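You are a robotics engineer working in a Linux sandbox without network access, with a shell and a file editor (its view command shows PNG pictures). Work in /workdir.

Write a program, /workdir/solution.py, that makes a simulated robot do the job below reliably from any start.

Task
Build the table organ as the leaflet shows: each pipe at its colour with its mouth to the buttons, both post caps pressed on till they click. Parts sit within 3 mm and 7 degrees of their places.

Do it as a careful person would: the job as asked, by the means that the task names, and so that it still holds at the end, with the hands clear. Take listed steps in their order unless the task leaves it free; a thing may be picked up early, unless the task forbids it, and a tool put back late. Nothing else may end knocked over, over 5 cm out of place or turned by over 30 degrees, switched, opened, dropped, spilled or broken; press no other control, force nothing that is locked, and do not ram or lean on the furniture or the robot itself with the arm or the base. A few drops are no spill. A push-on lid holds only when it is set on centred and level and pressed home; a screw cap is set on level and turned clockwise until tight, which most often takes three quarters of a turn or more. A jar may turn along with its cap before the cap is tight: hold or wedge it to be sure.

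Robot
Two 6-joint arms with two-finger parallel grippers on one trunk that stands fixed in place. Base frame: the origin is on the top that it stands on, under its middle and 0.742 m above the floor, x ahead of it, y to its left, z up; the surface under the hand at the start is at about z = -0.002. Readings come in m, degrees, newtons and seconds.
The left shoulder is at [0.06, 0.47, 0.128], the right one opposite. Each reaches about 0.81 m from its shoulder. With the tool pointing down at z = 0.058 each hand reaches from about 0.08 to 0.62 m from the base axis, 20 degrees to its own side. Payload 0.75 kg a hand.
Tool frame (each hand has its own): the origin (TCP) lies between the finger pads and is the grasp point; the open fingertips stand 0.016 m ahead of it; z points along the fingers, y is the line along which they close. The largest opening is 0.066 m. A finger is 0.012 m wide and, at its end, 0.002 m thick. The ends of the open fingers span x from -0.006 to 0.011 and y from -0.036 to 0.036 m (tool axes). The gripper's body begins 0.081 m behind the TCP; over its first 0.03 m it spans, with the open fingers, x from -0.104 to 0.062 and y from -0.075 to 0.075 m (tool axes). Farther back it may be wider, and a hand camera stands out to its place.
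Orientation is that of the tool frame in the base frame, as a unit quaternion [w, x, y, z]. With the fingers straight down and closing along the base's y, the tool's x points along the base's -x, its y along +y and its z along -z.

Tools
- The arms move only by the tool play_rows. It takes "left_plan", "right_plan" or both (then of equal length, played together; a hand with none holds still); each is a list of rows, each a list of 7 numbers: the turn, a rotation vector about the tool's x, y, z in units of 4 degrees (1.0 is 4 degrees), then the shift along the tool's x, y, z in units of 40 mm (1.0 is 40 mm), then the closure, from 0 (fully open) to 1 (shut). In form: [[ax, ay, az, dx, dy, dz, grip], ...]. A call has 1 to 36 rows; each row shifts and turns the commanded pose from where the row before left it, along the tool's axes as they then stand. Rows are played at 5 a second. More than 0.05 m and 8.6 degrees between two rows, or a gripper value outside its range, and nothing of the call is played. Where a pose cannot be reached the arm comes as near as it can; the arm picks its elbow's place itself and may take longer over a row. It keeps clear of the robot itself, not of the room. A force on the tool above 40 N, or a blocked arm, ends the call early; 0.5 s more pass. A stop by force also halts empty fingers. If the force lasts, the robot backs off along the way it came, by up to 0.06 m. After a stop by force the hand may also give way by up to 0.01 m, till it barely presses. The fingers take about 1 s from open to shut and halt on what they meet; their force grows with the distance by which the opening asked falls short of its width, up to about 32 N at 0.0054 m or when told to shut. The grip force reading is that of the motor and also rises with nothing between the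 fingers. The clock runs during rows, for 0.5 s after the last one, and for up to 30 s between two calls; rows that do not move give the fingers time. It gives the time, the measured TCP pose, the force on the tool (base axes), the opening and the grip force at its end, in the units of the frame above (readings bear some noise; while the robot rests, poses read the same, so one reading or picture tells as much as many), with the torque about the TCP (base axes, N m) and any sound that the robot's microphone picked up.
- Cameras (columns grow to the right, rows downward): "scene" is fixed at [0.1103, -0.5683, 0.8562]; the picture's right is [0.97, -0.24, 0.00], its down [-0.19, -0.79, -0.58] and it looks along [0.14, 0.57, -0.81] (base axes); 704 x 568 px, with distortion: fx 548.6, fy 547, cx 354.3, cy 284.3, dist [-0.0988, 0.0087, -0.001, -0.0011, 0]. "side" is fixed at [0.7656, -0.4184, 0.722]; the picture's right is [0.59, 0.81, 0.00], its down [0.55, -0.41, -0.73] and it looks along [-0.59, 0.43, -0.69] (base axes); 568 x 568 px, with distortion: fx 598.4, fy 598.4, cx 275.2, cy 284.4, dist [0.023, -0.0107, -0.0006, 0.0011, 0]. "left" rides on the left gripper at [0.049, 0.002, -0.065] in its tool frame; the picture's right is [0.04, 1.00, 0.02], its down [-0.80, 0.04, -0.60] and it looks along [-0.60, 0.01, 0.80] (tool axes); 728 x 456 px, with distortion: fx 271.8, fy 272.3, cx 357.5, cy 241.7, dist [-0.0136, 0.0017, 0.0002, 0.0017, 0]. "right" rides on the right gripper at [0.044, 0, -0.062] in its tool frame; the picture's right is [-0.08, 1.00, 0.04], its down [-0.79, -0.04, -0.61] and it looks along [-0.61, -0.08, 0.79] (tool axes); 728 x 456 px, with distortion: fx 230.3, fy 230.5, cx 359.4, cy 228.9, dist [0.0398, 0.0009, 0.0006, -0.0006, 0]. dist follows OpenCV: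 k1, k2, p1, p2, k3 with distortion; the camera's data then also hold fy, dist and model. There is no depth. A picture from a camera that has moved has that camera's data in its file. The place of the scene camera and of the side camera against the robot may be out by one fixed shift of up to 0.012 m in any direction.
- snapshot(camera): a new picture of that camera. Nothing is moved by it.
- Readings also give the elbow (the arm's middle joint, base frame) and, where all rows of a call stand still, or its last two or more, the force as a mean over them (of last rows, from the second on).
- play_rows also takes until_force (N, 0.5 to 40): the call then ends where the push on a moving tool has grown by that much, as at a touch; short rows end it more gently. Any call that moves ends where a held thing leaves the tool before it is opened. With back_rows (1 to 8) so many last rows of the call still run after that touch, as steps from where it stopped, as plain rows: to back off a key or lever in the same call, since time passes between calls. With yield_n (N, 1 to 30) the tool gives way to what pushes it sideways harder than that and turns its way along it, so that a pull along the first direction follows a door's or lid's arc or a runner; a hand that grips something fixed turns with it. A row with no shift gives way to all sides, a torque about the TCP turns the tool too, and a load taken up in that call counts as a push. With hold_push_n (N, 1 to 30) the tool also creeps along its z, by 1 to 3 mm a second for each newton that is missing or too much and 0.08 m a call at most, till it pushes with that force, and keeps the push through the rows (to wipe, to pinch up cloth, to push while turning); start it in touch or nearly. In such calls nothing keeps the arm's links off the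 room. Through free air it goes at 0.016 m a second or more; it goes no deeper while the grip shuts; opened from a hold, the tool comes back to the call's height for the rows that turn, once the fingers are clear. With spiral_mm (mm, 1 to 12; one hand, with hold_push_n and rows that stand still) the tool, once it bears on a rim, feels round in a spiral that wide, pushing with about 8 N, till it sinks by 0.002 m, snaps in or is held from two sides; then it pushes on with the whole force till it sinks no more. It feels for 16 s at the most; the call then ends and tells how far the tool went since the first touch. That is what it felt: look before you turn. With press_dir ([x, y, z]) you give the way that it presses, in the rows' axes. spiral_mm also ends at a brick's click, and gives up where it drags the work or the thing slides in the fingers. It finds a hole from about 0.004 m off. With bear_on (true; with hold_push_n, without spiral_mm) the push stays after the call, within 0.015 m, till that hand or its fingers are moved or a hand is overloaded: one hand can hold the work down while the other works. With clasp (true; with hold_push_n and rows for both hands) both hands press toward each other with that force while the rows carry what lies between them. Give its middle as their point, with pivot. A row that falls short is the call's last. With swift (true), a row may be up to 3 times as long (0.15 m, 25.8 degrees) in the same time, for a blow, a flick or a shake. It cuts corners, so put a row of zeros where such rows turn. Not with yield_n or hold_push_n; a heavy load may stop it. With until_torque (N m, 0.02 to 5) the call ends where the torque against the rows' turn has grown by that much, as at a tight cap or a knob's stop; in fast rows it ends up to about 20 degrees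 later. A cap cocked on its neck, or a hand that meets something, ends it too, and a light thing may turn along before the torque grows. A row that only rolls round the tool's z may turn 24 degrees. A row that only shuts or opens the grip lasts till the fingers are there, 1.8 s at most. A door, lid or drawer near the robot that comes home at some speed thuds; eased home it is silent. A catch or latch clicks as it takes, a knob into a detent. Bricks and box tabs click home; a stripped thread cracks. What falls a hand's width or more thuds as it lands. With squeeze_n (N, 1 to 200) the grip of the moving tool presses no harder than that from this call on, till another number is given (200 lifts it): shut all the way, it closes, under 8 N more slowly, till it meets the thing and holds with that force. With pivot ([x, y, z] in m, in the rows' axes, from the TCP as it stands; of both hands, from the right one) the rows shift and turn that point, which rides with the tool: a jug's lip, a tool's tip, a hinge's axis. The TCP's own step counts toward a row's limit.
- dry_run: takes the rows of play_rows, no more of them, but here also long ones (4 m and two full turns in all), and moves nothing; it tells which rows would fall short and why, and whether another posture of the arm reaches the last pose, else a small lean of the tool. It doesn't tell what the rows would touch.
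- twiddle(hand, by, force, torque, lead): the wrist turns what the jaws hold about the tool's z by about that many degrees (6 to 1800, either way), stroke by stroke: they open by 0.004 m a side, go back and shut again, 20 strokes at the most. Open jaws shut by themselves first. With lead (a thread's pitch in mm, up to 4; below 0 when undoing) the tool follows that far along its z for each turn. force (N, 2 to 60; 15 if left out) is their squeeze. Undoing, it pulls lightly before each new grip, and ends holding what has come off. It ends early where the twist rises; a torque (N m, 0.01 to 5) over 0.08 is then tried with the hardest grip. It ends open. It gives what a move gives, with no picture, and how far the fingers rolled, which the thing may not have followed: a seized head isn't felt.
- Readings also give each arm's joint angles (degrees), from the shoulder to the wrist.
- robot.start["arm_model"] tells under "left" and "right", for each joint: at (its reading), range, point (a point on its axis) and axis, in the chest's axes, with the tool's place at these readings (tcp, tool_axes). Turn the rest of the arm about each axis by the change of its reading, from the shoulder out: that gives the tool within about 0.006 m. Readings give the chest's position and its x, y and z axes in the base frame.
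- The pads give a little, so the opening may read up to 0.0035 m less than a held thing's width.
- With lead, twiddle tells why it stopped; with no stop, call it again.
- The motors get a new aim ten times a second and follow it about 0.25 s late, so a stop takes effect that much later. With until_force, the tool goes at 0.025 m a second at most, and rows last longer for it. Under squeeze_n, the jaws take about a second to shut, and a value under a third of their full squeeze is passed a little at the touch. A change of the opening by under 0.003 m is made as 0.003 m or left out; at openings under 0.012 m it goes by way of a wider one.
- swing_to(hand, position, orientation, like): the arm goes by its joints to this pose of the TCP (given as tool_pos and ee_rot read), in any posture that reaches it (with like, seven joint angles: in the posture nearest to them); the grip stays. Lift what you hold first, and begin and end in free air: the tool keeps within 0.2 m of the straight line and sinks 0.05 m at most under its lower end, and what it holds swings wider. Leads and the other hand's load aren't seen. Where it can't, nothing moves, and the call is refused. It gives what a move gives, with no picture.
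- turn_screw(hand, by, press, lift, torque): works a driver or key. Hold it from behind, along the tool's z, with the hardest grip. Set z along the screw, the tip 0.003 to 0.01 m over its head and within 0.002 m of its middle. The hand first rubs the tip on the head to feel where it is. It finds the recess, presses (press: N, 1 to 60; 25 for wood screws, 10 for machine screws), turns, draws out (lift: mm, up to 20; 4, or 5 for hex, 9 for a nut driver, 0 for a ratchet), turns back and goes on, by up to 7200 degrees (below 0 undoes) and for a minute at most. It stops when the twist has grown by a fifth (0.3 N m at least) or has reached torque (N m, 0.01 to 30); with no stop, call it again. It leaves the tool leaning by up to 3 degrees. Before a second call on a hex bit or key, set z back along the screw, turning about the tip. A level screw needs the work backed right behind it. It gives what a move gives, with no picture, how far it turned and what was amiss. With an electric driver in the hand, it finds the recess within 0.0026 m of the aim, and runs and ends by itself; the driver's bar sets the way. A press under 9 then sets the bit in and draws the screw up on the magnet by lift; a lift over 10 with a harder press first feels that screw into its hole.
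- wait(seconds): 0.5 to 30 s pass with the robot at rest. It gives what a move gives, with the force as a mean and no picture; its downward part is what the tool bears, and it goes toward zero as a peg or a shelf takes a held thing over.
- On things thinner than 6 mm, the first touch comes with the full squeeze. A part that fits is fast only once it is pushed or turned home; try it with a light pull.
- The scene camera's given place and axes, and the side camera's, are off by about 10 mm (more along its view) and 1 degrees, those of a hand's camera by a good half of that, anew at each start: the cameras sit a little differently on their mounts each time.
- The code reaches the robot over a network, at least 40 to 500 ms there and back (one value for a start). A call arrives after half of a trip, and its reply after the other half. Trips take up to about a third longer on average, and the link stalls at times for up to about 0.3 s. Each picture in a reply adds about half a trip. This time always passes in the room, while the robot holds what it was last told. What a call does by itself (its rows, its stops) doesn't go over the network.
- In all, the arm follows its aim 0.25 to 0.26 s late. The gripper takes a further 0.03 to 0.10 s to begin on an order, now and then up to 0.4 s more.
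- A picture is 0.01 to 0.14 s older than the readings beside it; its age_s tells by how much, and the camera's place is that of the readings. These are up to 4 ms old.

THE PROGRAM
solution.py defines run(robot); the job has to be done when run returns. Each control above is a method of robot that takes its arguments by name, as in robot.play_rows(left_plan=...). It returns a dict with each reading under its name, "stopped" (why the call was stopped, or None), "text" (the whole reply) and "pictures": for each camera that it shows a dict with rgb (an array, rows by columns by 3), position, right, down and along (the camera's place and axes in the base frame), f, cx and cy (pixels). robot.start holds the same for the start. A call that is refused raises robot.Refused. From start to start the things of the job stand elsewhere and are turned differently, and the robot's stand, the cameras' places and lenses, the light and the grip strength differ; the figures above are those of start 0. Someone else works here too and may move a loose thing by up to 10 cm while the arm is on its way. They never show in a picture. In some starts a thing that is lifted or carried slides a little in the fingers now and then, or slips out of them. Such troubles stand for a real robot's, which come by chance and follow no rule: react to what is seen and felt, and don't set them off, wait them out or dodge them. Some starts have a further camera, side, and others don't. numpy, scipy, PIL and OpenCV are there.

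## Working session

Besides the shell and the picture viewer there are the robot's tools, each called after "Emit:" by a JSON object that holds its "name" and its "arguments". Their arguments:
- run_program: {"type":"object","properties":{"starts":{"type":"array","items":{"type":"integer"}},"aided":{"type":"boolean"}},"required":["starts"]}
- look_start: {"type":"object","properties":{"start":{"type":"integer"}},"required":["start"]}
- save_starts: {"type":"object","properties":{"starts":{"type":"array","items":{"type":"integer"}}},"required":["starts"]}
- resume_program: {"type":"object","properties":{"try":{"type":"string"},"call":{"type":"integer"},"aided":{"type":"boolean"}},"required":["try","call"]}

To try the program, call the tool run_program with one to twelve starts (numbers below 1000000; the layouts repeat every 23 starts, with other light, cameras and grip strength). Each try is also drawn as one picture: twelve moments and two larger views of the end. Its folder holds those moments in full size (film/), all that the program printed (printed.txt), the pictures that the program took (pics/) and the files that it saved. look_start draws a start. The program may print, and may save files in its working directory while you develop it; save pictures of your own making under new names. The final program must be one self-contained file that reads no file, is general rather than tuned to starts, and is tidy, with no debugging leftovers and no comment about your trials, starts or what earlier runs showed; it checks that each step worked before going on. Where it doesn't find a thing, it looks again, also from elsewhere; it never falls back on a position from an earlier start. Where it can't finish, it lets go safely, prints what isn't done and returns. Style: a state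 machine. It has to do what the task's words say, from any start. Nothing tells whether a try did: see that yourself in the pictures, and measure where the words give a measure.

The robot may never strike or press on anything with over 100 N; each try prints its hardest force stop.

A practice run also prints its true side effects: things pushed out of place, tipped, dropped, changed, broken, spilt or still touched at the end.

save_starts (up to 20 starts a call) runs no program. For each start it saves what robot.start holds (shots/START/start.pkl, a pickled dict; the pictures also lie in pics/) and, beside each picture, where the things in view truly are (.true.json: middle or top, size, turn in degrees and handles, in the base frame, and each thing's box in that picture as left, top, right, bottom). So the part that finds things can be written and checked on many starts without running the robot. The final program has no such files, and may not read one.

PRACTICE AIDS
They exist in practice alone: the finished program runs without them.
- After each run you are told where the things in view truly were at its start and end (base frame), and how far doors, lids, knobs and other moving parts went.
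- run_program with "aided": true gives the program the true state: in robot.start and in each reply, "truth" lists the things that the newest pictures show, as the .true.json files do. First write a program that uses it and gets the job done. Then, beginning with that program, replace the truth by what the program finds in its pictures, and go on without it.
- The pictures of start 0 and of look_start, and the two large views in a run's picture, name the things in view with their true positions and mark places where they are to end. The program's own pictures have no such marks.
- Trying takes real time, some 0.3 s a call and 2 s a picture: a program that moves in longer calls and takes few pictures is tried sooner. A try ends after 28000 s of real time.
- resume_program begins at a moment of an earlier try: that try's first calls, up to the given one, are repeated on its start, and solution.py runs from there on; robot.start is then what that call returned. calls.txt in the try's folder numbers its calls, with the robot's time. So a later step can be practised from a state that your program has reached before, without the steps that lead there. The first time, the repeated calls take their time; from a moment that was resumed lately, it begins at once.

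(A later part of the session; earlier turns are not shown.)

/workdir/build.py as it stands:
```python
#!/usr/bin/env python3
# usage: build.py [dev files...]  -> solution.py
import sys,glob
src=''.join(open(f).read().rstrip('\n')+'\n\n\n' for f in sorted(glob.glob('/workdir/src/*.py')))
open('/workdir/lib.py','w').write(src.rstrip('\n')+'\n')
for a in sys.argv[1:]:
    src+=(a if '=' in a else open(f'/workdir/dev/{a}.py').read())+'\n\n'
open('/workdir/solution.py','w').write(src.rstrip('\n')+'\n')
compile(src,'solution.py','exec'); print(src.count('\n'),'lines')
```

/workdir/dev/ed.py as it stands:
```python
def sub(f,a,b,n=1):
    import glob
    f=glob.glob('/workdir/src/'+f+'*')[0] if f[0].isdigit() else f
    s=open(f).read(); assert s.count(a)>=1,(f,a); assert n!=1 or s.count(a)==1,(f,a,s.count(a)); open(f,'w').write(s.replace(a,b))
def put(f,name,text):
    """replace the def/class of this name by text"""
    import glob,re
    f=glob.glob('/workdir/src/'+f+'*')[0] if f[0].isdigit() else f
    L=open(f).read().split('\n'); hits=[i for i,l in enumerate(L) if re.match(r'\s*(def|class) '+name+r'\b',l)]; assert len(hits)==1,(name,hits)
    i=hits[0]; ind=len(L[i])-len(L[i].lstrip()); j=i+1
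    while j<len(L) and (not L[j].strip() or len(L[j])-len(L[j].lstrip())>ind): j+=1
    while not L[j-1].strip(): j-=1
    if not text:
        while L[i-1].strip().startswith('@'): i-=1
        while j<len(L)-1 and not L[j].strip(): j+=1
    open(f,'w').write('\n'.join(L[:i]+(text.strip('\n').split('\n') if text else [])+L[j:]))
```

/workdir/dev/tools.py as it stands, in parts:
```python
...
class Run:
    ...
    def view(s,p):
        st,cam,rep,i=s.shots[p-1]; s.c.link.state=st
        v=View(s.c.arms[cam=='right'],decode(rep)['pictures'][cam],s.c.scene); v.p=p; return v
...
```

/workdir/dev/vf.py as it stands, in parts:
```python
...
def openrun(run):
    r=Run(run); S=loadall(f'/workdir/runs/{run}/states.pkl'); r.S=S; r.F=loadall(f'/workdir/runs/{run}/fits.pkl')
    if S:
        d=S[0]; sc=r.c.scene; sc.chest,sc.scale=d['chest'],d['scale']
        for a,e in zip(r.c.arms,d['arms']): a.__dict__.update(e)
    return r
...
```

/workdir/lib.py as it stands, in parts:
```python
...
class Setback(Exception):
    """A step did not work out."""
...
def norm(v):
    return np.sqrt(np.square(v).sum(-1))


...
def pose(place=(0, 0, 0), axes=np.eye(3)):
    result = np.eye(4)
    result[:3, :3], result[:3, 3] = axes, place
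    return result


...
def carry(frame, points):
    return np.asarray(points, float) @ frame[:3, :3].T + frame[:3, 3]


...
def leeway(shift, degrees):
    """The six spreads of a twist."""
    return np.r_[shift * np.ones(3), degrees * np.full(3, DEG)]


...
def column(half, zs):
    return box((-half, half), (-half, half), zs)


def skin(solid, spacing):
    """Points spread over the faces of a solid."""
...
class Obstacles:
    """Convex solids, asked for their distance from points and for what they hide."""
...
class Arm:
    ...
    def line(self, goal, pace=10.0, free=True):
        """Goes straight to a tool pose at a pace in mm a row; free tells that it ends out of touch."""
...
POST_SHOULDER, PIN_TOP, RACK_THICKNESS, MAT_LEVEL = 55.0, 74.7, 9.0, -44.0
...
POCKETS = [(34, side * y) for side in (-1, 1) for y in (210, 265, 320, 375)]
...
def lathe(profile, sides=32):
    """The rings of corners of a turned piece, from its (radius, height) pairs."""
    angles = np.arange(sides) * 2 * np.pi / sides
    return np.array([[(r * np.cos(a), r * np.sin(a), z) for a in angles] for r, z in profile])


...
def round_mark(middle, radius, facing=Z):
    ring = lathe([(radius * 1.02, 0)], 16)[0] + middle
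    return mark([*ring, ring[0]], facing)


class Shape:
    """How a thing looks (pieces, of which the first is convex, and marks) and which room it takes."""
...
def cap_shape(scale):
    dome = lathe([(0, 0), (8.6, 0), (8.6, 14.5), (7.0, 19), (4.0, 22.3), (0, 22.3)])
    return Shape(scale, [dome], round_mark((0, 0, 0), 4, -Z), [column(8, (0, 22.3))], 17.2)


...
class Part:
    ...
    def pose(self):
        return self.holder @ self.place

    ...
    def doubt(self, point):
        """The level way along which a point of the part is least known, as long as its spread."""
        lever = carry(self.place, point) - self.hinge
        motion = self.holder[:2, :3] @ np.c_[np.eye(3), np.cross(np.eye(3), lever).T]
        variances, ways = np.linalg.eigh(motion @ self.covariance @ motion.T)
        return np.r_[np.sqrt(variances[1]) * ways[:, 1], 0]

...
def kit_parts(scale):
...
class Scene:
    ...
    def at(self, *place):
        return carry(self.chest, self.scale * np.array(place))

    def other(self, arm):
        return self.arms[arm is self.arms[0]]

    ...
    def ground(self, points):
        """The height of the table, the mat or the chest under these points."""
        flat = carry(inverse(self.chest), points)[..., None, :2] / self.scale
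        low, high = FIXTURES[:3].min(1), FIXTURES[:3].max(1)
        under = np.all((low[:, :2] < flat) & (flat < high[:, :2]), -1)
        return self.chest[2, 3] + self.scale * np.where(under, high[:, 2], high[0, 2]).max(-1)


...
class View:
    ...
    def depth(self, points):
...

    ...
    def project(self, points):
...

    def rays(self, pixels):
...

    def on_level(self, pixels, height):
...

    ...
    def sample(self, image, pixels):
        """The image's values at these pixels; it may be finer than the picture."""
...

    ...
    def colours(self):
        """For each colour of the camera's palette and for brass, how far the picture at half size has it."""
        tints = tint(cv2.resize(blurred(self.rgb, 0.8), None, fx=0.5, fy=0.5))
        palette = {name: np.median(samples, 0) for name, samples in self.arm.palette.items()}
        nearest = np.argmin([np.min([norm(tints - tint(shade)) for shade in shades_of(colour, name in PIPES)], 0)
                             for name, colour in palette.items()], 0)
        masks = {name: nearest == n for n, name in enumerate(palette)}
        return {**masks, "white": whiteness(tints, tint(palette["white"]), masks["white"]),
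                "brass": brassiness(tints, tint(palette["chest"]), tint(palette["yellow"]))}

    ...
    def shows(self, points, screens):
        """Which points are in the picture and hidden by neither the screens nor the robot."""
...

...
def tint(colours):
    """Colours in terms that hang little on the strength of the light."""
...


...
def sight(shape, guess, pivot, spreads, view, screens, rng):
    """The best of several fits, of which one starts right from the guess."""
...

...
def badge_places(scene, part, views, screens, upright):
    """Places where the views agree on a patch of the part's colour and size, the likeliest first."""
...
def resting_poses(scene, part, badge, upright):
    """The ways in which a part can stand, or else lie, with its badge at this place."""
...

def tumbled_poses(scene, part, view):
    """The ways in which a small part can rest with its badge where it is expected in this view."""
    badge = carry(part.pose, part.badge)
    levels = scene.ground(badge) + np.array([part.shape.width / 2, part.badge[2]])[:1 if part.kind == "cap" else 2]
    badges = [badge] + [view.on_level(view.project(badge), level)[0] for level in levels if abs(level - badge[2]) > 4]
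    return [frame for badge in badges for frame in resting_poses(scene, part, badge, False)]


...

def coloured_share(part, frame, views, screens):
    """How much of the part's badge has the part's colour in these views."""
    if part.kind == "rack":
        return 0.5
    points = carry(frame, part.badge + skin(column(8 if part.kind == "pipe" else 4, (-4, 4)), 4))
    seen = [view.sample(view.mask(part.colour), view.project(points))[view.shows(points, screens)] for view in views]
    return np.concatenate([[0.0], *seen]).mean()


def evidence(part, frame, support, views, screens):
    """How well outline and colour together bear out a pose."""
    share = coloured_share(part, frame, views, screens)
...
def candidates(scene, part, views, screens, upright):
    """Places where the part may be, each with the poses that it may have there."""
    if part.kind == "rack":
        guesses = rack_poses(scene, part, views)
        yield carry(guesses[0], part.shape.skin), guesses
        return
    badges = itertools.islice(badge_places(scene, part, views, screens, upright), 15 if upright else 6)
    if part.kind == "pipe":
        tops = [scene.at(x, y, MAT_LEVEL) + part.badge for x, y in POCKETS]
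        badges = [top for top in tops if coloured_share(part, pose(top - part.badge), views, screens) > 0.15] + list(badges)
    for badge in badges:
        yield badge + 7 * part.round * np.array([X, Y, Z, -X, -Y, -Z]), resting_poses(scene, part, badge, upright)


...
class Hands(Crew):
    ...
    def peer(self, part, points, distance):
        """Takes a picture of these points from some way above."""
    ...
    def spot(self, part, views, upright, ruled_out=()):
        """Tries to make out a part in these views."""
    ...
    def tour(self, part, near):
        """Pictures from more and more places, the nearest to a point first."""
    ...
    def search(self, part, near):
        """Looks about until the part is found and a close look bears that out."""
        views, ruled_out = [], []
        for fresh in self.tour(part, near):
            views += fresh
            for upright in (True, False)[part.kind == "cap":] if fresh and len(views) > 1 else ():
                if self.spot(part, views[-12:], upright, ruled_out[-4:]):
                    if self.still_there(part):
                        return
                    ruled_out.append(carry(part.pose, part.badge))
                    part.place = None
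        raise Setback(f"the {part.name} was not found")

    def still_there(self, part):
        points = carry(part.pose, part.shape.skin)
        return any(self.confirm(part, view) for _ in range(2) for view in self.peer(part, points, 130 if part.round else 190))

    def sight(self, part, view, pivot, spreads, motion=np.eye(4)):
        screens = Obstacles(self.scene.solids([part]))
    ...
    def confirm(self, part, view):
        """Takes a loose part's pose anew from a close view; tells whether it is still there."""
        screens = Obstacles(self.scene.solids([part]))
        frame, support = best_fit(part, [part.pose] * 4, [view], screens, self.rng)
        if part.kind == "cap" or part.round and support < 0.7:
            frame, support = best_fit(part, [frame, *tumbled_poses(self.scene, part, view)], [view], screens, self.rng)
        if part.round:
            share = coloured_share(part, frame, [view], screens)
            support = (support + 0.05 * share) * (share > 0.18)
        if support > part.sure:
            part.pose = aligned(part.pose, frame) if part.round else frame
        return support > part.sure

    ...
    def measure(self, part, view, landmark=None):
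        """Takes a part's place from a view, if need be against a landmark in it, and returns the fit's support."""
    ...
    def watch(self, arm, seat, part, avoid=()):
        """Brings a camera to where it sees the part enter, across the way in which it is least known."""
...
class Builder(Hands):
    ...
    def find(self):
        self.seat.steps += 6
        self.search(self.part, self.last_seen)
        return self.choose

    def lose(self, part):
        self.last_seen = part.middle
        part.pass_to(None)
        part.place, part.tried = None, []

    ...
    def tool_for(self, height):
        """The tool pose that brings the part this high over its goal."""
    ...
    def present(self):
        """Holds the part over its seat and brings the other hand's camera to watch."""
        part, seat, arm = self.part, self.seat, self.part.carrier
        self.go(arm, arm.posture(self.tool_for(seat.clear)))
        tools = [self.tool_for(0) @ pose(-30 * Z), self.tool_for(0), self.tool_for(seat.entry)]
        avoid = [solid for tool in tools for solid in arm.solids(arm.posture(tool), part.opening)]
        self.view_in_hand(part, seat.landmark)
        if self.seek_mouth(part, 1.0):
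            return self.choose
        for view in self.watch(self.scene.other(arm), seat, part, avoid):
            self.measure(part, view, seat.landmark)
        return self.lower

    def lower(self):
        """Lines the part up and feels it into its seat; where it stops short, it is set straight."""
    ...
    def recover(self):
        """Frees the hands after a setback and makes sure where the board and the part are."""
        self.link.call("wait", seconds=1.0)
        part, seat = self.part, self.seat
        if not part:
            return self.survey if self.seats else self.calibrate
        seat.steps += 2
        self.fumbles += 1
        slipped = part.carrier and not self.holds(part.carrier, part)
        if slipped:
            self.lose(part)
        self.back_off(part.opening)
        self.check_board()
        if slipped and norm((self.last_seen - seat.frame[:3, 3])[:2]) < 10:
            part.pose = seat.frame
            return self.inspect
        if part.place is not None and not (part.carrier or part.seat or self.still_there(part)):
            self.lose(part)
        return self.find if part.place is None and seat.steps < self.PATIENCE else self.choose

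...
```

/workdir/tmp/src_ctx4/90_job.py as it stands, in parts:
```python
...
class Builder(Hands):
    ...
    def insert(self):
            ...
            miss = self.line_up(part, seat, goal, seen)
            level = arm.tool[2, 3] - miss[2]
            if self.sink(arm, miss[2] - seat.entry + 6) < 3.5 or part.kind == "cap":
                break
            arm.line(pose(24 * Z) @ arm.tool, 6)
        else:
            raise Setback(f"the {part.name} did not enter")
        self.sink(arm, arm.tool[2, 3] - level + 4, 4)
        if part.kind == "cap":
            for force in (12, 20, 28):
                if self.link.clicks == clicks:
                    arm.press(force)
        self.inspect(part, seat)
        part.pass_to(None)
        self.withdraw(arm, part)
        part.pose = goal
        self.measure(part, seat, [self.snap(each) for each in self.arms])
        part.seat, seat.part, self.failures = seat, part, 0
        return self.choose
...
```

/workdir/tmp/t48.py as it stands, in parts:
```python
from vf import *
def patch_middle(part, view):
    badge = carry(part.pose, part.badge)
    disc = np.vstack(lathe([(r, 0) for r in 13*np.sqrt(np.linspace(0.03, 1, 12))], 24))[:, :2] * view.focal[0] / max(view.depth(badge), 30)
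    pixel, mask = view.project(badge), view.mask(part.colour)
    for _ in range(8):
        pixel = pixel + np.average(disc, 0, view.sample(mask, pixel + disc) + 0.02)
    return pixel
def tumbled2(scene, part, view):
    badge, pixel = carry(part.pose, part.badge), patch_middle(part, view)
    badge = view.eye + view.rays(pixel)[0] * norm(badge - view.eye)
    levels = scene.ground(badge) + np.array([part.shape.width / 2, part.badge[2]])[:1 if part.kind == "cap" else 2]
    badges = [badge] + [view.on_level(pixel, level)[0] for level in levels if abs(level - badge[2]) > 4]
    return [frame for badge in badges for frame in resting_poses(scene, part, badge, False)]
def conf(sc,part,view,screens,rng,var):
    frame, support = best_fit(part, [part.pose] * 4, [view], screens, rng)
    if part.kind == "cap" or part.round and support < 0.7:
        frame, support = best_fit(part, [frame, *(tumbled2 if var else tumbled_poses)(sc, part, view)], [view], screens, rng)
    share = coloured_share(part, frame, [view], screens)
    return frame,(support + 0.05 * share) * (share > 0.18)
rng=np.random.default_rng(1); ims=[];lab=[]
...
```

View /workdir/tmp/m.png

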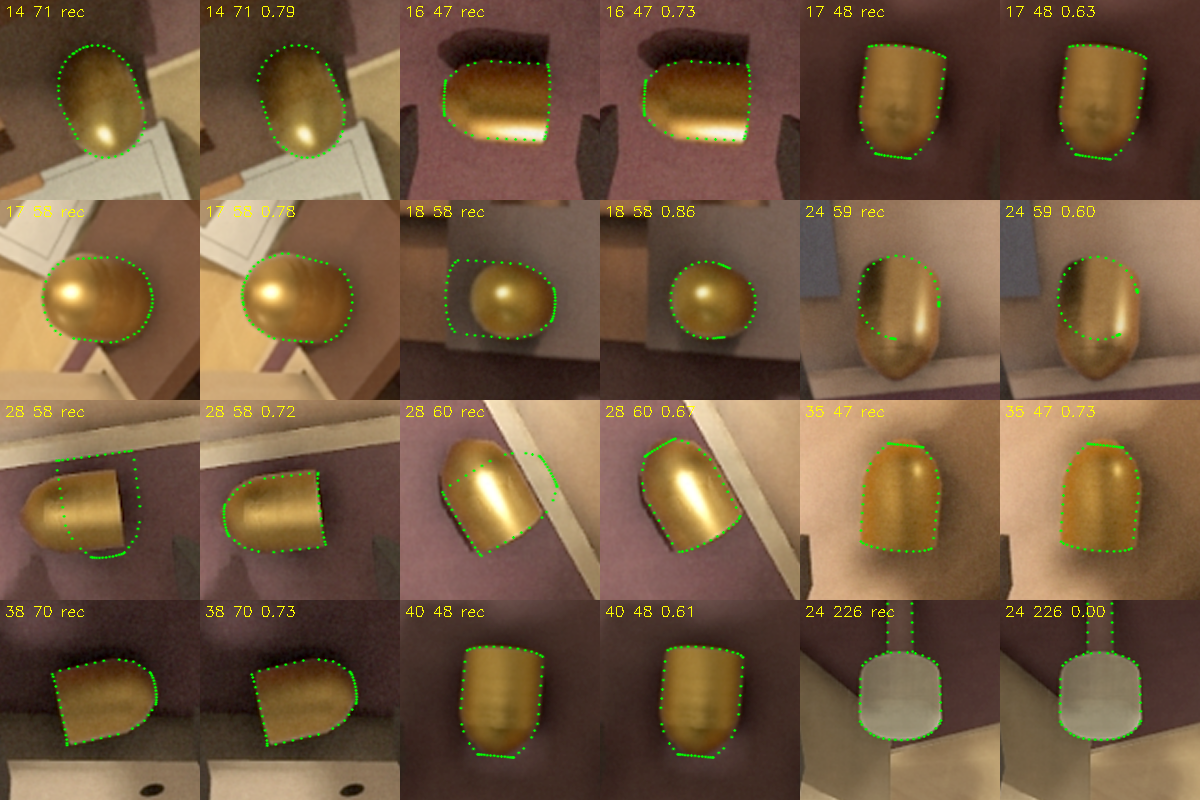

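```bash
cd /workdir && cat > tmp/t49.py <<'E'
from vf import *
rng=np.random.default_rng(1)
P={'old':[(8.6,14.5),(7.0,19),(4.0,22.3),(0,22.3)],'a':[(8.6,14.5),(7.0,19),(4.0,22.2),(0,24)],'b':[(8.6,14.5),(7.2,19),(3.6,22.6),(0,24)],'c':[(8.6,15),(7.0,19.5),(3.5,23),(0,24.3)],'d':[(8.6,14.5),(7.0,19),(3.5,22.2),(0,23.3)],'e':[(8.5,14),(7.3,18.5),(4.3,22),(0,24)]}
R={k:[] for k in P}
for run in sys.argv[1:]:
    r=openrun(run); sc=r.c.scene
    S={k:Shape(sc.scale,[lathe([(0,0),(v[0][0],0)]+v)],round_mark((0,0,0),4,-Z),[column(8,(0,22.3))],17.2) for k,v in P.items()}
    for f in [f for f in r.F if 'cap' in f[1] and f[3] is not None and f[4]>.55 and f[0] in('confirm','sight')][::3][:8]:
        v=r.view(f[2]); scr=Obstacles(f[5])
        for k in P: R[k].append(sight(S[k],f[3],pose(carry(f[3],10*Z)),leeway(2,4),v,scr,rng).support)
for k in P: print(k,len(R[k]),np.mean(R[k]).round(3),np.percentile(R[k],10).round(3))
E
cat > tmp/t50.py <<'E'
from vf import *
rows=[]
for run in sys.argv[1:]:
    r=openrun(run); sc=r.c.scene; parts={p.name:p for p in kit_parts(sc.scale)}
    for f in r.F:
        if f[0]=='confirm' and 'button' in f[1] and f[4]:
            v=r.view(f[2]); p=parts[f[1]]; sh=coloured_share(p,f[3],[v],Obstacles(f[5]))
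            if sh<.6:
                w=np.median(v.sample(v.rgb,v.project(carry(f[3],p.badge+skin(column(4,(-4,4)),4)))),0); pal=np.median(v.arm.palette['white'],0); d=tint(w)-tint(pal)
                print(run,f[2],'%.2f'%sh,w.round(),pal.round(),d.round(2),'warm %.2f'%(0.6*d[0]-d[2]),flush=True)
E
(./py tmp/t49.py 020_start{12,13,14,16,17,18} 022_start{24,28,33,35,37,38,40,41,42} > tmp/a.txt 2>&1 &  ./py tmp/t50.py 018_start{1,3,5,10,15,19} 019_start{0,11,2,4,6,7,8,9} 020_start{12,13,14,16,17,18} 022_start{24,26,28,33,35,37,38,40,41,42} > tmp/b.txt 2>&1; wait); cat tmp/a.txt; head -50 tmp/b.txt
```

```text
old 114 0.689 0.602
a 114 0.704 0.607
b 114 0.704 0.602
c 114 0.695 0.603
d 114 0.708 0.607
e 114 0.691 0.612
018_start10 266 0.00 [73. 48. 48.] [225. 196. 176.] [-0.25  0.28  0.11] warm -0.26
018_start15 239 0.56 [213. 184. 136.] [255. 251. 214.] [-0.06  0.15 -0.13] warm 0.09
019_start9 180 0.48 [130. 116.  80.] [242. 238. 206.] [-0.13  0.1  -0.2 ] warm 0.12
019_start9 250 0.06 [144. 124.  90.] [228. 214. 194.] [-0.1   0.09 -0.2 ] warm 0.14
020_start12 237 0.53 [144. 116.  90.] [245. 235. 219.] [-0.13  0.19 -0.16] warm 0.08
020_start12 243 0.00 [68. 90. 52.] [245. 235. 219.] [-0.18 -0.35 -0.39] warm 0.29
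020_start12 254 0.46 [118.  96.  74.] [245. 235. 219.] [-0.16  0.18 -0.17] warm 0.07
020_start12 255 0.04 [108.  82.  62.] [245. 235. 219.] [-0.19  0.24 -0.18] warm 0.07
020_start12 279 0.55 [139. 112.  86.] [245. 235. 219.] [-0.14  0.2  -0.17] warm 0.09
020_start12 312 0.00 [58. 68. 43.] [245. 235. 219.] [-0.23 -0.23 -0.31] warm 0.17
020_start12 428 0.00 [61. 48. 24.] [209. 213. 175.] [-0.27  0.28 -0.33] warm 0.17
020_start12 431 0.00 [75. 60. 30.] [209. 213. 175.] [-0.23  0.27 -0.35] warm 0.21
020_start12 438 0.00 [140. 132.  94.] [209. 213. 175.] [-0.09  0.09 -0.12] warm 0.06
020_start12 439 0.00 [16. 16. 14.] [209. 213. 175.] [-0.42  0.02  0.13] warm -0.38
020_start12 505 0.52 [154. 140. 103.] [209. 213. 175.] [-0.08  0.13 -0.09] warm 0.05
020_start13 485 0.00 [122. 104.  76.] [194. 174. 144.] [-0.1   0.07 -0.1 ] warm 0.04
020_start16 271 0.57 [180. 140. 118.] [244. 219. 200.] [-0.08  0.15 -0.08] warm 0.03
020_start16 320 0.44 [83. 60. 44.] [236. 206. 171.] [-0.22  0.19 -0.08] warm -0.06
020_start17 257 0.00 [76. 47. 27.] [251. 230. 194.] [-0.28  0.4  -0.26] warm 0.09
020_start17 587 0.00 [248. 218. 169.] [251. 230. 194.] [-0.01  0.05 -0.08] warm 0.07
020_start17 596 0.00 [126. 118.  90.] [201. 199. 171.] [-0.1   0.06 -0.1 ] warm 0.04
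020_start17 600 0.00 [116. 106.  79.] [201. 199. 171.] [-0.12  0.09 -0.12] warm 0.05
020_start17 601 0.00 [110.  95.  72.] [201. 199. 171.] [-0.14  0.15 -0.09] warm 0.01
020_start17 610 0.04 [64. 50. 39.] [201. 199. 171.] [-0.24  0.24 -0.05] warm -0.09
020_start17 618 0.00 [140. 131. 108.] [201. 199. 171.] [-0.08  0.06 -0.04] warm -0.01
020_start17 621 0.00 [67. 46. 29.] [201. 199. 171.] [-0.26  0.37 -0.2 ] warm 0.05
020_start17 625 0.00 [69. 46. 28.] [201. 199. 171.] [-0.26  0.41 -0.23] warm 0.07
020_start17 628 0.00 [69. 45. 28.] [201. 199. 171.] [-0.26  0.43 -0.21] warm 0.05
020_start17 632 0.00 [56. 33. 17.] [201. 199. 171.] [-0.31  0.5  -0.3 ] warm 0.11
020_start17 635 0.00 [55. 32. 17.] [201. 199. 171.] [-0.31  0.51 -0.27] warm 0.09
020_start17 639 0.00 [50. 29. 14.] [201. 199. 171.] [-0.33  0.52 -0.31] warm 0.12
020_start17 642 0.00 [51. 32. 15.] [201. 199. 171.] [-0.31  0.44 -0.35] warm 0.16
020_start17 645 0.00 [48. 28. 13.] [201. 199. 171.] [-0.33  0.51 -0.33] warm 0.13
020_start17 648 0.00 [41. 23. 10.] [201. 199. 171.] [-0.36  0.51 -0.32] warm 0.11
020_start17 651 0.00 [40. 24. 10.] [201. 199. 171.] [-0.35  0.42 -0.36] warm 0.15
020_start17 654 0.00 [43. 26. 13.] [201. 199. 171.] [-0.34  0.45 -0.28] warm 0.07
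020_start17 658 0.00 [34. 20.  8.] [201. 199. 171.] [-0.38  0.44 -0.33] warm 0.10
020_start17 661 0.00 [27. 16.  8.] [201. 199. 171.] [-0.4   0.4  -0.19] warm -0.05
020_start17 664 0.00 [29. 18.  7.] [201. 199. 171.] [-0.39  0.38 -0.31] warm 0.08
020_start17 667 0.00 [25. 15.  7.] [201. 199. 171.] [-0.41  0.38 -0.21] warm -0.04
020_start17 670 0.00 [26. 16.  7.] [201. 199. 171.] [-0.4   0.39 -0.25] warm 0.00
020_start17 673 0.00 [26. 16.  8.] [201. 199. 171.] [-0.4   0.37 -0.19] warm -0.05
020_start17 676 0.00 [29. 17.  8.] [201. 199. 171.] [-0.4   0.42 -0.23] warm -0.01
020_start17 679 0.00 [26. 16.  8.] [201. 199. 171.] [-0.4   0.37 -0.22] warm -0.02
020_start17 682 0.00 [24. 15.  7.] [201. 199. 171.] [-0.41  0.37 -0.21] warm -0.04
020_start17 685 0.00 [30. 18.  9.] [201. 199. 171.] [-0.39  0.41 -0.21] warm -0.02
020_start17 688 0.00 [26. 16.  7.] [201. 199. 171.] [-0.4   0.39 -0.25] warm 0.00
020_start17 691 0.00 [29. 18.  8.] [201. 199. 171.] [-0.39  0.38 -0.26] warm 0.03
020_start17 694 0.00 [29. 17.  7.] [201. 199. 171.] [-0.4   0.42 -0.28] warm 0.04
020_start17 697 0.00 [26. 16.  6.] [201. 199. 171.] [-0.4   0.37 -0.3 ] warm 0.06
```

```bash
cd /workdir && grep -v 020_start17 tmp/b.txt | tail -n +19 | head -30; cat > tmp/e.py <<'E'
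from ed import *
sub('30','(7.0, 19), (4.0, 22.3), (0, 22.3)])','(7.0, 19), (3.5, 22.2), (0, 23.4)])')
put('65','tumbled_poses','''
def patch_middle(part, view):
    """The middle of the patch of a part's colour next to where its badge is expected."""
    badge, mask = carry(part.pose, part.badge), view.mask(part.colour)
    rings = lathe([(13 * share ** 0.5, 0) for share in np.linspace(0.03, 1, 12)], 24)
    pixel, disc = view.project(badge), np.vstack(rings)[:, :2] * view.focal[0] / max(view.depth(badge), 30)
    for _ in range(8):
        pixel = pixel + np.average(disc, 0, view.sample(mask, pixel + disc) + 0.02)
    return pixel


def tumbled_poses(scene, part, view):
    """The ways in which a small part can rest with its badge where this view shows its colour."""
    pixel = patch_middle(part, view)
    badge = view.eye + view.rays(pixel)[0] * norm(carry(part.pose, part.badge) - view.eye)
    levels = scene.ground(badge) + np.array([part.shape.width / 2, part.badge[2]])[:1 if part.kind == "cap" else 2]
    badges = [badge] + [view.on_level(pixel, level)[0] for level in levels if abs(level - badge[2]) > 4]
    return [frame for near in badges if norm(near - badge) < 45 for frame in resting_poses(scene, part, near, False)]
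''')
put('65','coloured_share','''
def coloured_share(part, frame, views, screens):
    """How much of the part's badge has the part's colour in these views."""
    if part.kind == "rack":
        return 0.5
    points, seen = carry(frame, part.badge + skin(column(8 if part.kind == "pipe" else 4, (-4, 4)), 4)), [0.0]
    for view in views:
        shares = view.sample(np.float32(view.colours[part.colour]), view.project(points))
        seen += list(shares[view.shows(points, screens)])
    return np.mean(seen)
''')
sub('80','''            support = (support + 0.05 * share) * (share > 0.18)''','''            support += 0.05 * share if share > 0.18 else -0.18''')
sub('65','''        tops = [scene.at(x, y, MAT_LEVEL) + part.badge for x, y in POCKETS]
        badges = [top for top in tops if coloured_share(part, pose(top - part.badge), views, screens) > 0.15] + list(badges)
''','''        toes = [scene.at(x, y, MAT_LEVEL) for x, y in POCKETS]
        badges = [toe + part.badge for toe in toes if coloured_share(part, pose(toe), views, screens) > 0.1] + badges
''')
sub('65','''    badges = itertools.islice(badge_places(scene, part, views, screens, upright), 15 if upright else 6)''','''    badges = list(itertools.islice(badge_places(scene, part, views, screens, upright), 15 if upright else 6))''')
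sub('90','''        for view in self.watch(self.scene.other(arm), seat, part, avoid):
            self.measure(part, view, seat.landmark)
        return self.lower''','''        for view in self.watch(self.scene.other(arm), seat, part, avoid):
            self.measure(part, view, seat.landmark)
        if norm((part.pose - seat.frame)[:2, 3]) > 7:
            arm.line(self.tool_for(seat.clear), 6)
        return self.lower''')
E
./py tmp/e.py; python3 build.py rec trace "TMAX=3600"; awk 'length>120' lib.py; cat src/75_plan.py
```

```text
020_start18 265 0.00 [150. 104.  74.] [203. 205. 178.] [-0.13  0.43 -0.17] warm 0.09
020_start18 268 0.00 [151. 103.  72.] [203. 205. 178.] [-0.13  0.45 -0.18] warm 0.11
020_start18 271 0.00 [66. 38. 20.] [203. 205. 178.] [-0.29  0.56 -0.34] warm 0.16
020_start18 274 0.00 [100.  65.  43.] [203. 205. 178.] [-0.21  0.47 -0.2 ] warm 0.08
020_start18 277 0.00 [156. 116.  88.] [203. 205. 178.] [-0.1   0.35 -0.11] warm 0.05
020_start18 280 0.00 [143. 111.  88.] [203. 205. 178.] [-0.11  0.3  -0.07] warm 0.00
020_start18 283 0.00 [130. 102.  81.] [203. 205. 178.] [-0.13  0.29 -0.07] warm -0.01
020_start18 286 0.00 [136. 106.  84.] [203. 205. 178.] [-0.12  0.29 -0.07] warm -0.00
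020_start18 289 0.00 [146. 116.  92.] [203. 205. 178.] [-0.11  0.27 -0.07] warm 0.01
020_start18 293 0.00 [128.  87.  61.] [203. 205. 178.] [-0.16  0.45 -0.17] warm 0.08
020_start18 296 0.00 [102.  66.  44.] [203. 205. 178.] [-0.2   0.48 -0.2 ] warm 0.08
020_start18 299 0.00 [94. 66. 48.] [203. 205. 178.] [-0.21  0.4  -0.13] warm 0.01
020_start18 302 0.00 [96. 60. 36.] [203. 205. 178.] [-0.22  0.53 -0.26] warm 0.12
020_start18 305 0.00 [91. 56. 35.] [203. 205. 178.] [-0.23  0.52 -0.24] warm 0.11
020_start18 314 0.00 [75. 46. 30.] [203. 205. 178.] [-0.26  0.52 -0.18] warm 0.02
020_start18 364 0.00 [40. 30. 21.] [203. 205. 178.] [-0.33  0.28 -0.11] warm -0.09
020_start18 372 0.00 [63. 48. 24.] [203. 205. 178.] [-0.26  0.29 -0.36] warm 0.21
020_start18 384 0.00 [40. 31. 25.] [203. 205. 178.] [-0.32  0.25 -0.02] warm -0.18
020_start18 475 0.00 [168. 108.  76.] [203. 205. 178.] [-0.12  0.52 -0.18] warm 0.11
020_start18 507 0.00 [37. 25. 18.] [203. 205. 178.] [-0.35  0.36 -0.09] warm -0.12
022_start24 216 0.51 [182. 172. 140.] [255. 255. 246.] [-0.07  0.06 -0.16] warm 0.11
022_start24 226 0.15 [116. 102.  74.] [255. 255. 246.] [-0.17  0.14 -0.24] warm 0.14
022_start24 313 0.34 [164. 154. 121.] [255. 255. 246.] [-0.1   0.08 -0.18] warm 0.13
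022_start28 238 0.58 [96. 85. 66.] [250. 249. 230.] [-0.2   0.13 -0.14] warm 0.02
022_start38 201 0.57 [208. 200. 175.] [252. 255. 254.] [-0.05  0.06 -0.12] warm 0.10
022_start38 211 0.60 [200. 195. 170.] [252. 255. 254.] [-0.05  0.05 -0.12] warm 0.09
022_start38 221 0.54 [202. 194. 168.] [252. 255. 254.] [-0.05  0.06 -0.13] warm 0.10
022_start38 231 0.10 [156. 144. 114.] [252. 255. 254.] [-0.11  0.11 -0.21] warm 0.15
022_start41 248 0.00 [34. 40. 40.] [194. 199. 189.] [-0.28 -0.12  0.05] warm -0.22
022_start41 254 0.00 [40. 48. 54.] [194. 199. 189.] [-0.25 -0.16  0.13] warm -0.28
2494 lines
    return [(part.badge[2], pitch, abs(pitch) / 60 if part.kind == "cap" else abs(abs(pitch) - 33) / 25 + (pitch < 0) / 3)
        return any(self.confirm(part, view) for _ in range(2) for view in self.peer(part, points, 130 if part.round else 190))
# ---------------------------------------------------------------- planning grasps and hand-overs

BEDS = ((0, 8), (150, 0), (-150, 0))


class Grasp:
    """A way for an arm to hold a part: the tool's pose in the part's frame, and the way to it."""

    def __init__(self, arm, part, tool, cost=0.0):
        self.arm, self.tool, self.cost = arm, tool, cost
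        points, shut = carry(inverse(tool), part.shape.skin), Obstacles(finger_solids(0))
        self.fits = Obstacles(arm.hand_solids(part.opening)).gaps(points).min() > part.slack / 4
        self.standoff = next((way for way in (28, 38, 50, 65) if shut.gaps(points + way * Z).min() > 9), 80)

    def way_in(self, frame):
        return [frame @ self.tool @ pose(-share * self.standoff * Z) for share in (1, 0.4, 0)]


def hold_options(part):
    """The heights and pitches at which a part may be held, each with a cost."""
    length = part.shape.length
    if part.kind == "rack":
        return [(length / 2, pitch, abs(abs(pitch) - 25) / 30) for pitch in range(-30, 41, 10)]
    if part.kind == "pipe":
        heights = np.linspace(36, length - 16, int(length / 30) + 1)
        return [(height, sense * pitch, cost + abs(height / length - 0.55)) for height in heights for sense in (-1, 1)
                for pitch, cost in ((15, 0.2), (30, 0), (45, 0), (65, 0.1), (115, 0.2), (140, 0.2))]
    return [(part.badge[2], pitch, abs(pitch) / 60 if part.kind == "cap" else abs(abs(pitch) - 33) / 25 + (pitch < 0) / 3)
            for pitch in range(-135, 136, 15)]


def hold_azimuths(part):
    return {"rack": (90, 270), "pipe": (0, 90, 180, 270)}.get(part.kind, range(0, 360, 30))


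def awkwardness(q):
    """A cost that grows toward the joints' limits and the straight wrist."""
    if q is None:
        return np.inf
    return np.exp(-np.minimum(q - JOINT_LOW, JOINT_HIGH - q) / (np.array([8, 8, 10, 8, 12, 6]) * DEG)).sum() * 2


class Planner:
    """Finds the chain of grasps that brings a part to its seat."""

    def __init__(self, scene, part, seat):
        self.scene, self.part, self.seat = scene, part, seat
        self.obstacles = Obstacles(scene.solids([part]) + scene.keep_out())
        self.held = part.carrier and Grasp(part.carrier, part, inverse(part.place))
        self.layings = lru_cache(None)(self.layings)

    def strain(self, arm, tools, opening, least, reserve=3 * DEG):
        """The cost of taking the tool through these poses; infinite where that cannot be done."""
        postures = [arm.reach(tool, reserve) for tool in tools]
        cost = max(map(awkwardness, postures))
        if cost == np.inf or np.ptp(postures, axis=0).max() > 60 * DEG:
            return np.inf
        room = min(arm.gap(q, opening, self.obstacles) for q in postures)
        return cost + 3 / (room - least + 1.5) if room > least else np.inf

    def pick_cost(self, grasp, frame, lift):
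        tools, least = grasp.way_in(frame), self.part.slack / 4 - 6.5
        tools.append(pose(lift * Z) @ tools[-1])
        return self.strain(grasp.arm, tools, self.part.opening, least) + 3 * abs(tools[0][2, 1])

    def picking(self, grasp, lift):
        """The cost of picking the part up where it is, best in plain sight and not as was tried in vain."""
        part, tool = self.part, grasp.way_in(self.part.pose)[0]
        cost = grasp.cost + self.pick_cost(grasp, part.pose, lift)
        if cost == np.inf:
            return cost
        points = carry(part.pose, [part.badge, carry(grasp.tool, PAD)])
        cost += 2 * self.obstacles.hide((tool @ grasp.arm.mount)[:3, 3], points).sum()
        return cost + sum(4 / (1 + (norm(turn_of(inverse(tool) @ tried)) / (25 * DEG)) ** 2) for tried in part.tried)

    def setting(self, grasp):
        """The cost of setting the part in its seat with a grasp, and its best pose there.

        A grasp that is only planned has to leave some room, as it will not come out exactly so.
        """
        options, limits = [], (-3, 0) if grasp is self.held else (-1, 4 * DEG)
        for symmetry in self.part.turns():
            frame = self.seat.frame @ symmetry
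            tools = grasp.way_in(frame)
            tools.append(pose(self.seat.clear * Z) @ tools[-1])
            options.append((self.strain(grasp.arm, tools, self.part.ajar, *limits), frame))
        return min(options, key=lambda option: option[0])

    @cached_property
    def beds(self):
        """Poses in which the part can be left free on the mat."""
        part, scene, beds = self.part, self.scene, []
        stances = [np.eye(4)] if part.kind in ("rack", "cap") else []
        if part.kind != "rack":
            stances += [pose(part.shape.width / 2 * Z, spin_y(np.pi / 2) @ spin_z(roll * DEG))
                        @ pose(-part.shape.middle) for roll in hold_azimuths(part)]
        for (y, rise), azimuth, stance in itertools.product(BEDS, range(0, 360, 45), stances):
            frame = pose(scene.at(-158, y, MAT_LEVEL + rise * (not part.round)),
                         scene.chest[:3, :3] @ spin_z(azimuth * DEG)) @ stance
            if self.obstacles.gaps(carry(frame, part.shape.skin) + 14 * Z).min() > 10:
                beds.append(frame)
        return beds

    def layings(self, grasp):
        """For each bed, the cost of leaving the part there or of taking it from there."""
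        costs = np.full(len(self.beds), np.inf)
        for n, frame in enumerate(self.beds):
            _, slope, downward = (frame @ grasp.tool)[2, :3]
            if downward < -0.5 and abs(slope) < 0.27:
                costs[n] = 1 + self.pick_cost(grasp, frame, 35)
        return costs

    def resting(self, giver, taker):
        """The cost of changing the grasp by laying the part down, and its pose there."""
        costs = self.layings(giver) + self.layings(taker)
        return (costs.min(), self.beds[costs.argmin()]) if np.isfinite(costs).any() else (np.inf, None)

    def leaving(self):
        """The pose in which to leave the held part: on a bed, or else touching the mat with the hand pointing down."""
        held, options = self.held, [self.resting(self.held, self.held)]
        points = np.vstack([carry(self.part.place, self.part.shape.corners), finger_skin(WIDEST)])
        for (y, _), azimuth, pitch in itertools.product(BEDS, range(0, 360, 45), range(-45, 46, 5)):
            tool = hand_down(self.scene.at(-158, y, 0), azimuth * DEG, pitch * DEG)
            lowest = (carry(tool, points)[:, 2] - self.scene.ground(carry(tool, points))).min()
            frame = pose(-lowest * Z) @ tool @ self.part.place
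            options.append((100 - 40 * abs(frame[2, 2]) + self.pick_cost(held, frame, 35), frame))
        cost, frame = min(options, key=lambda option: option[0])
        if cost == np.inf:
            raise NoWay(f"no place was found to leave the {self.part.name}")
        return frame

    def pressing(self, rng):
        """The way to set the shut fingertips on top of the part in its seat."""
        part, options = self.part, []
        for arm, azimuth, pitch in itertools.product(self.scene.arms, range(0, 360, 15), (0, -10, 10, -20, 20)):
            touch = Grasp(arm, part, hand_down(part.shape.length * Z, azimuth * DEG, pitch * DEG) @ pose(-TIP))
            cost = self.strain(arm, touch.way_in(self.seat.frame), part.opening, 2)
            options.append((cost + abs(pitch) / 8 + rng.uniform(0, self.seat.steps / 40), touch))
        cost, touch = min(options, key=lambda option: option[0])
        if cost == np.inf:
            raise NoWay(f"there is no room to press the {self.seat.name}")
        return touch

    def meeting(self, giver, taker):
        """The cost of a hand-over, and the part's pose in it."""
        width, room = self.part.shape.width, np.inf
        for holding, moving in ((giver, taker), (taker, giver)):
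            hand = Obstacles(carry(holding.tool, holding.arm.hand_solids(width)))
            for tool in moving.way_in(np.eye(4))[::-1]:
                room = min(room, *(moving.arm.hand_gap(tool, opening, hand) for opening in (self.part.opening, width)))
                if room < 3:
                    return np.inf, None
        across = unit(taker.tool[:3, 2] - giver.tool[:3, 2]) * giver.arm.sign
        axes = spin_z(np.arctan2(across[1], across[0])) @ spin_y(np.arccos(across[2]))[:, [1, 2, 0]]
        middle = inverse(pose((giver.tool + taker.tool)[:3, 3] / 2, axes))
        frames = [pose((x, 0, z), spin_y(spin * DEG)) @ middle
                  for x, z in ((230, 150), (250, 230), (300, 310)) for spin in range(0, 360, 24)]
        costs = [frame[2, 3] / 300 + sum(awkwardness(grasp.arm.reach(frame @ grasp.tool)) for grasp in (giver, taker))
                 for frame in frames]
        for n in np.argsort(costs)[:np.isfinite(costs).sum()]:
            cost = sum(self.strain(grasp.arm, grasp.way_in(frames[n]), self.part.opening, 15)
                       for grasp in (giver, taker))
            if cost < np.inf and self.obstacles.gaps(carry(frames[n], self.part.shape.skin)).min() > 25:
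                return cost / 2 + 8 / room, frames[n]
        return np.inf, None

    def endings(self):
        """All grasps, each with the cost of setting the part with it."""
        part, costs = self.part, {}
        for arm, (height, pitch, cost) in itertools.product(self.scene.arms, hold_options(part)):
            family = [Grasp(arm, part, hand_down(height * Z, azimuth * DEG, pitch * DEG) @ pose(-PAD), cost)
                      for azimuth in hold_azimuths(part)]
            for grasp in family if family[0].fits else ():
                alike = part.kind != "pipe" and family[0] in costs
                costs[grasp] = costs[family[0]] if alike else self.setting(grasp)[0]
        return costs

    def changes(self, giver, taker):
        """The ways that may lead from one grasp to another, each with a guess at its cost."""
        if giver.arm is not taker.arm and not self.part.round:
            yield self.meeting, 2.0
        if abs(giver.tool[:3, 1] @ taker.tool[:3, 1]) > 0.96:
            yield self.resting, 5.0

    def chain(self):
        """The grasps in their order from the pick or the present one, each with the change that leads to it."""
        part, held, queue, ticket, settled = self.part, self.held, [], itertools.count(), set()
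        if held and self.setting(held)[0] < np.inf:
            return [(held, None)]
        endings, lift = self.endings(), self.scene.lift(part)
        onward = min(endings.values(), default=np.inf) + 7

        def offer(cost, chain, guess=0.0):
            ending = endings.get(chain[-1][0], np.inf)
            outlook = cost + guess + (ending if ending < np.inf else onward)
            if outlook < np.inf:
                heapq.heappush(queue, (outlook, next(ticket), cost, chain, guess))

        for grasp in [held] if held else endings:
            offer(0.0 if held else self.picking(grasp, lift), [(grasp, None)])
        trials = 0
        while queue and trials < 12000:
            _, _, cost, chain, guess = heapq.heappop(queue)
            grasp, change = chain[-1]
            if grasp in settled:
                continue
            if guess:
                trials += 1
                offer(cost + change(chain[-2][0], grasp)[0], chain)
            elif endings.get(grasp, np.inf) < np.inf:
                return chain
            else:
                settled.add(grasp)
                for taker in endings:
                    for change, guess in self.changes(grasp, taker):
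                        offer(cost + 5 + taker.cost, [*chain, (taker, change)], guess)
        raise NoWay(f"no way was found to bring the {part.name} to its seat")
```

```bash
cd /workdir && cat > tmp/t51.py <<'E'
from vf import *
for run in sys.argv[1:]:
    r=openrun(run); sc=r.c.scene; parts={p.name:p for p in kit_parts(sc.scale)}; W={'left':[],'right':[]}; wood={}
    for f in [f for f in r.F if f[0]=='confirm' and 'button' in f[1] and f[4]][:9]:
        v=r.view(f[2]); p=parts[f[1]]
        w=np.median(v.sample(v.rgb,v.project(carry(f[3],p.badge+skin(column(4,(-4,4)),4)))),0); pal=tint(np.median(v.arm.palette['white'],0)); d=tint(w)-pal
        if abs(d[1]-.06)<.17 and d[0]>-.22: W[v.arm.side].append(0.6*d[0]-d[2])
        d=tint(np.median(v.arm.palette['wood'],0))-pal; wood[v.arm.side]=0.6*d[0]-d[2]
    print(run[9:],*['wood %.2f b %.2f..%.2f |'%(wood[s],min(W[s]),max(W[s])) for s in wood if W[s]])
E
(./py tmp/t51.py 020_start{14,16} 022_start{24,28,33,35,37,38,40,41,42} > tmp/a.txt 2>&1 &  ./py tmp/t51.py 018_start{1,3,5,10,15,19} 019_start{0,11,2,4,6,7,8,9}  > tmp/b.txt 2>&1; wait); cat tmp/a.txt tmp/b.txt; sed -n 75,95p src/55_calibration.py
```

```text
14
16 wood 0.16 b -0.01..0.04 | wood 0.20 b 0.03..0.07 |
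24 wood 0.23 b 0.11..0.14 | wood 0.19 b -0.01..0.06 |
28 wood 0.30 b 0.08..0.10 | wood 0.24 b 0.02..0.05 |
33 wood 0.24 b 0.05..0.09 | wood 0.23 b 0.02..0.04 |
35 wood 0.22 b 0.04..0.08 | wood 0.15 b 0.00..0.03 |
37 wood 0.25 b 0.07..0.08 | wood 0.26 b 0.05..0.08 |
38 wood 0.28 b 0.09..0.15 | wood 0.17 b 0.02..0.04 |
40 wood 0.23 b 0.01..0.02 | wood 0.18 b -0.02..0.03 |
41 wood 0.27 b 0.03..0.08 | wood 0.27 b 0.02..0.06 |
42 wood 0.28 b 0.05..0.08 | wood 0.26 b 0.06..0.07 |
1 wood 0.18 b 0.02..0.05 | wood 0.19 b -0.01..-0.00 |
3 wood 0.15 b 0.00..0.07 | wood 0.10 b 0.02..0.04 |
5 wood 0.20 b 0.02..0.04 | wood 0.20 b -0.00..0.04 |
10 wood 0.28 b 0.07..0.09 | wood 0.21 b 0.07..0.07 |
15 wood 0.29 b 0.05..0.09 | wood 0.27 b 0.04..0.04 |
19
0 wood 0.09 b 0.06..0.08 | wood 0.10 b 0.04..0.05 |
11 wood 0.22 b 0.04..0.08 | wood 0.24 b 0.03..0.07 |
2 wood 0.23 b 0.04..0.05 | wood 0.24 b 0.02..0.05 |
4 wood 0.17 b 0.06..0.08 | wood 0.13 b 0.02..0.06 |
6 wood 0.16 b 0.05..0.06 | wood 0.13 b 0.01..0.03 |
7 wood 0.26 b 0.06..0.09 | wood 0.19 b 0.02..0.04 |
8 wood 0.25 b -0.00..0.06 | wood 0.25 b 0.05..0.05 |
9 wood 0.23 b 0.09..0.12 | wood 0.19 b 0.06..0.14 |
        colours, valid = view.plan(scene.chest, scene.scale * self.XS, scene.scale * self.YS)
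        self.pattern = relief(colours, valid, 6)
        rows = colours[np.abs(self.XS - STRIP_ROW) < 5]
        seen = tint([np.median(rows[:, np.abs(np.abs(self.YS - y) - 8.5) < 2], (0, 1)) for y in SLOTS])
        named = tint([colour for _, colour in PIPES.values()])
        self.order = [list(PIPES)[n] for n in linear_sum_assignment(norm(seen[:, None] - named) ** 2)[1]]

    def sample_colours(self, view):
        """Notes how the kit's colours come out in this camera."""
        spots = [(name, STRIP_ROW, y + side * 9, 0) for name, y in zip(self.order, SLOTS) for side in (-1, 1)]
        for side in (-1, 1):
            spots += [("chest", -17, side * 60, 0), ("mat", -115, side * 170, MAT_LEVEL),
                      ("mat", -20, side * 190, MAT_LEVEL), ("wood", -76, side * 232, MAT_LEVEL + 14)]
        points = np.array([self.scene.at(*spot[1:]) for spot in spots])
        colours = view.sample(view.rgb, view.project(points))
        for n in np.flatnonzero(view.shows(points, Obstacles(self.scene.fixtures()))):
            view.arm.palette.setdefault(spots[n][0], []).append(colours[n])

    def misses(self):
        holes = carry(self.scene.chest, self.scene.scale * CHEST_HOLES)
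        return [view.project(holes[seen]) - pixels for view, seen, pixels in self.sightings]
```

```bash
cd /workdir && cat > tmp/e.py <<'E'
from ed import *
put('50','whiteness','''
def whiteness(tints, white, wood, nearest):
    """How far tints are those of white things, which look warmer in the shade, but not as warm as wood."""
    light, red, blue = np.moveaxis(tints - white, -1, 0)
    warmth, limit = 0.6 * light - blue, max(0.135, 0.075 + 0.38 * (wood - white) @ (0.6, 0, -1))
    level = np.maximum(np.clip((limit - warmth) / 0.05, 0, 1), nearest)
    return level * (warmth > -0.1) * (light > -0.23) * (np.abs(red - 0.06) < 0.17)
''')
sub('50','''tint(palette["white"]), masks["white"]),''','''tint(palette["white"]), tint(palette["wood"]), masks["white"]),''')
sub('75','''    return [(part.badge[2], pitch, abs(pitch) / 60 if part.kind == "cap" else abs(abs(pitch) - 33) / 25 + (pitch < 0) / 3)
            for pitch in range(-135, 136, 15)]''','''    if part.kind == "cap":
        return [(part.badge[2], pitch, abs(pitch) / 60) for pitch in range(-135, 136, 15)]
    return [(part.badge[2], pitch, abs(abs(pitch) - 33) / 25 + (pitch < 0) / 3) for pitch in range(-135, 136, 15)]''')
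put('80','still_there','''
    def still_there(self, part):
        points, distance = carry(part.pose, part.shape.skin), 130 if part.round else 190
        return any(self.confirm(part, view) for _ in range(2) for view in self.peer(part, points, distance))
''')
put('80','search','''
    def search(self, part, near, elsewhere):
        """Looks about until the part is found, near a point or else anywhere but there, and a close look agrees."""
        views, ruled_out = [], []
        for fresh in self.tour(part, near):
            views += fresh
            for upright in (True, False)[part.kind == "cap":] if fresh and len(views) > 1 else ():
                if self.spot(part, views[-12:], upright, ruled_out[-4:] + [near] * elsewhere):
                    if self.still_there(part):
                        return
                    ruled_out.append(carry(part.pose, part.badge))
                    part.place = None
        raise Setback(f"the {part.name} was not found")
''')
sub('90','''        self.search(self.part, self.last_seen)''','''        self.search(self.part, self.last_seen, elsewhere=False)''')
sub('90','''    def lose(self, part):
        self.last_seen = part.middle
''','''    def doubt(self):
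        """Looks for the part elsewhere, since what cannot be had may only look like it."""
        self.lose(self.part)
        self.search(self.part, self.last_seen, elsewhere=True)
        return self.choose

    def lose(self, part):
        self.last_seen = carry(part.pose, part.badge) if part.round else part.middle
''')
sub('90','''        if part.place is not None and not (part.carrier or part.seat or self.still_there(part)):
            self.lose(part)
''','''        if part.place is not None and not part.carrier and not part.seat:
            if part.round and self.fumbles == 4:
                return self.doubt
            if not self.still_there(part):
                self.lose(part)
''')
E
./py tmp/e.py; python3 build.py rec trace "TMAX=4000"; awk 'length>120' lib.py
```

```text
2504 lines
```

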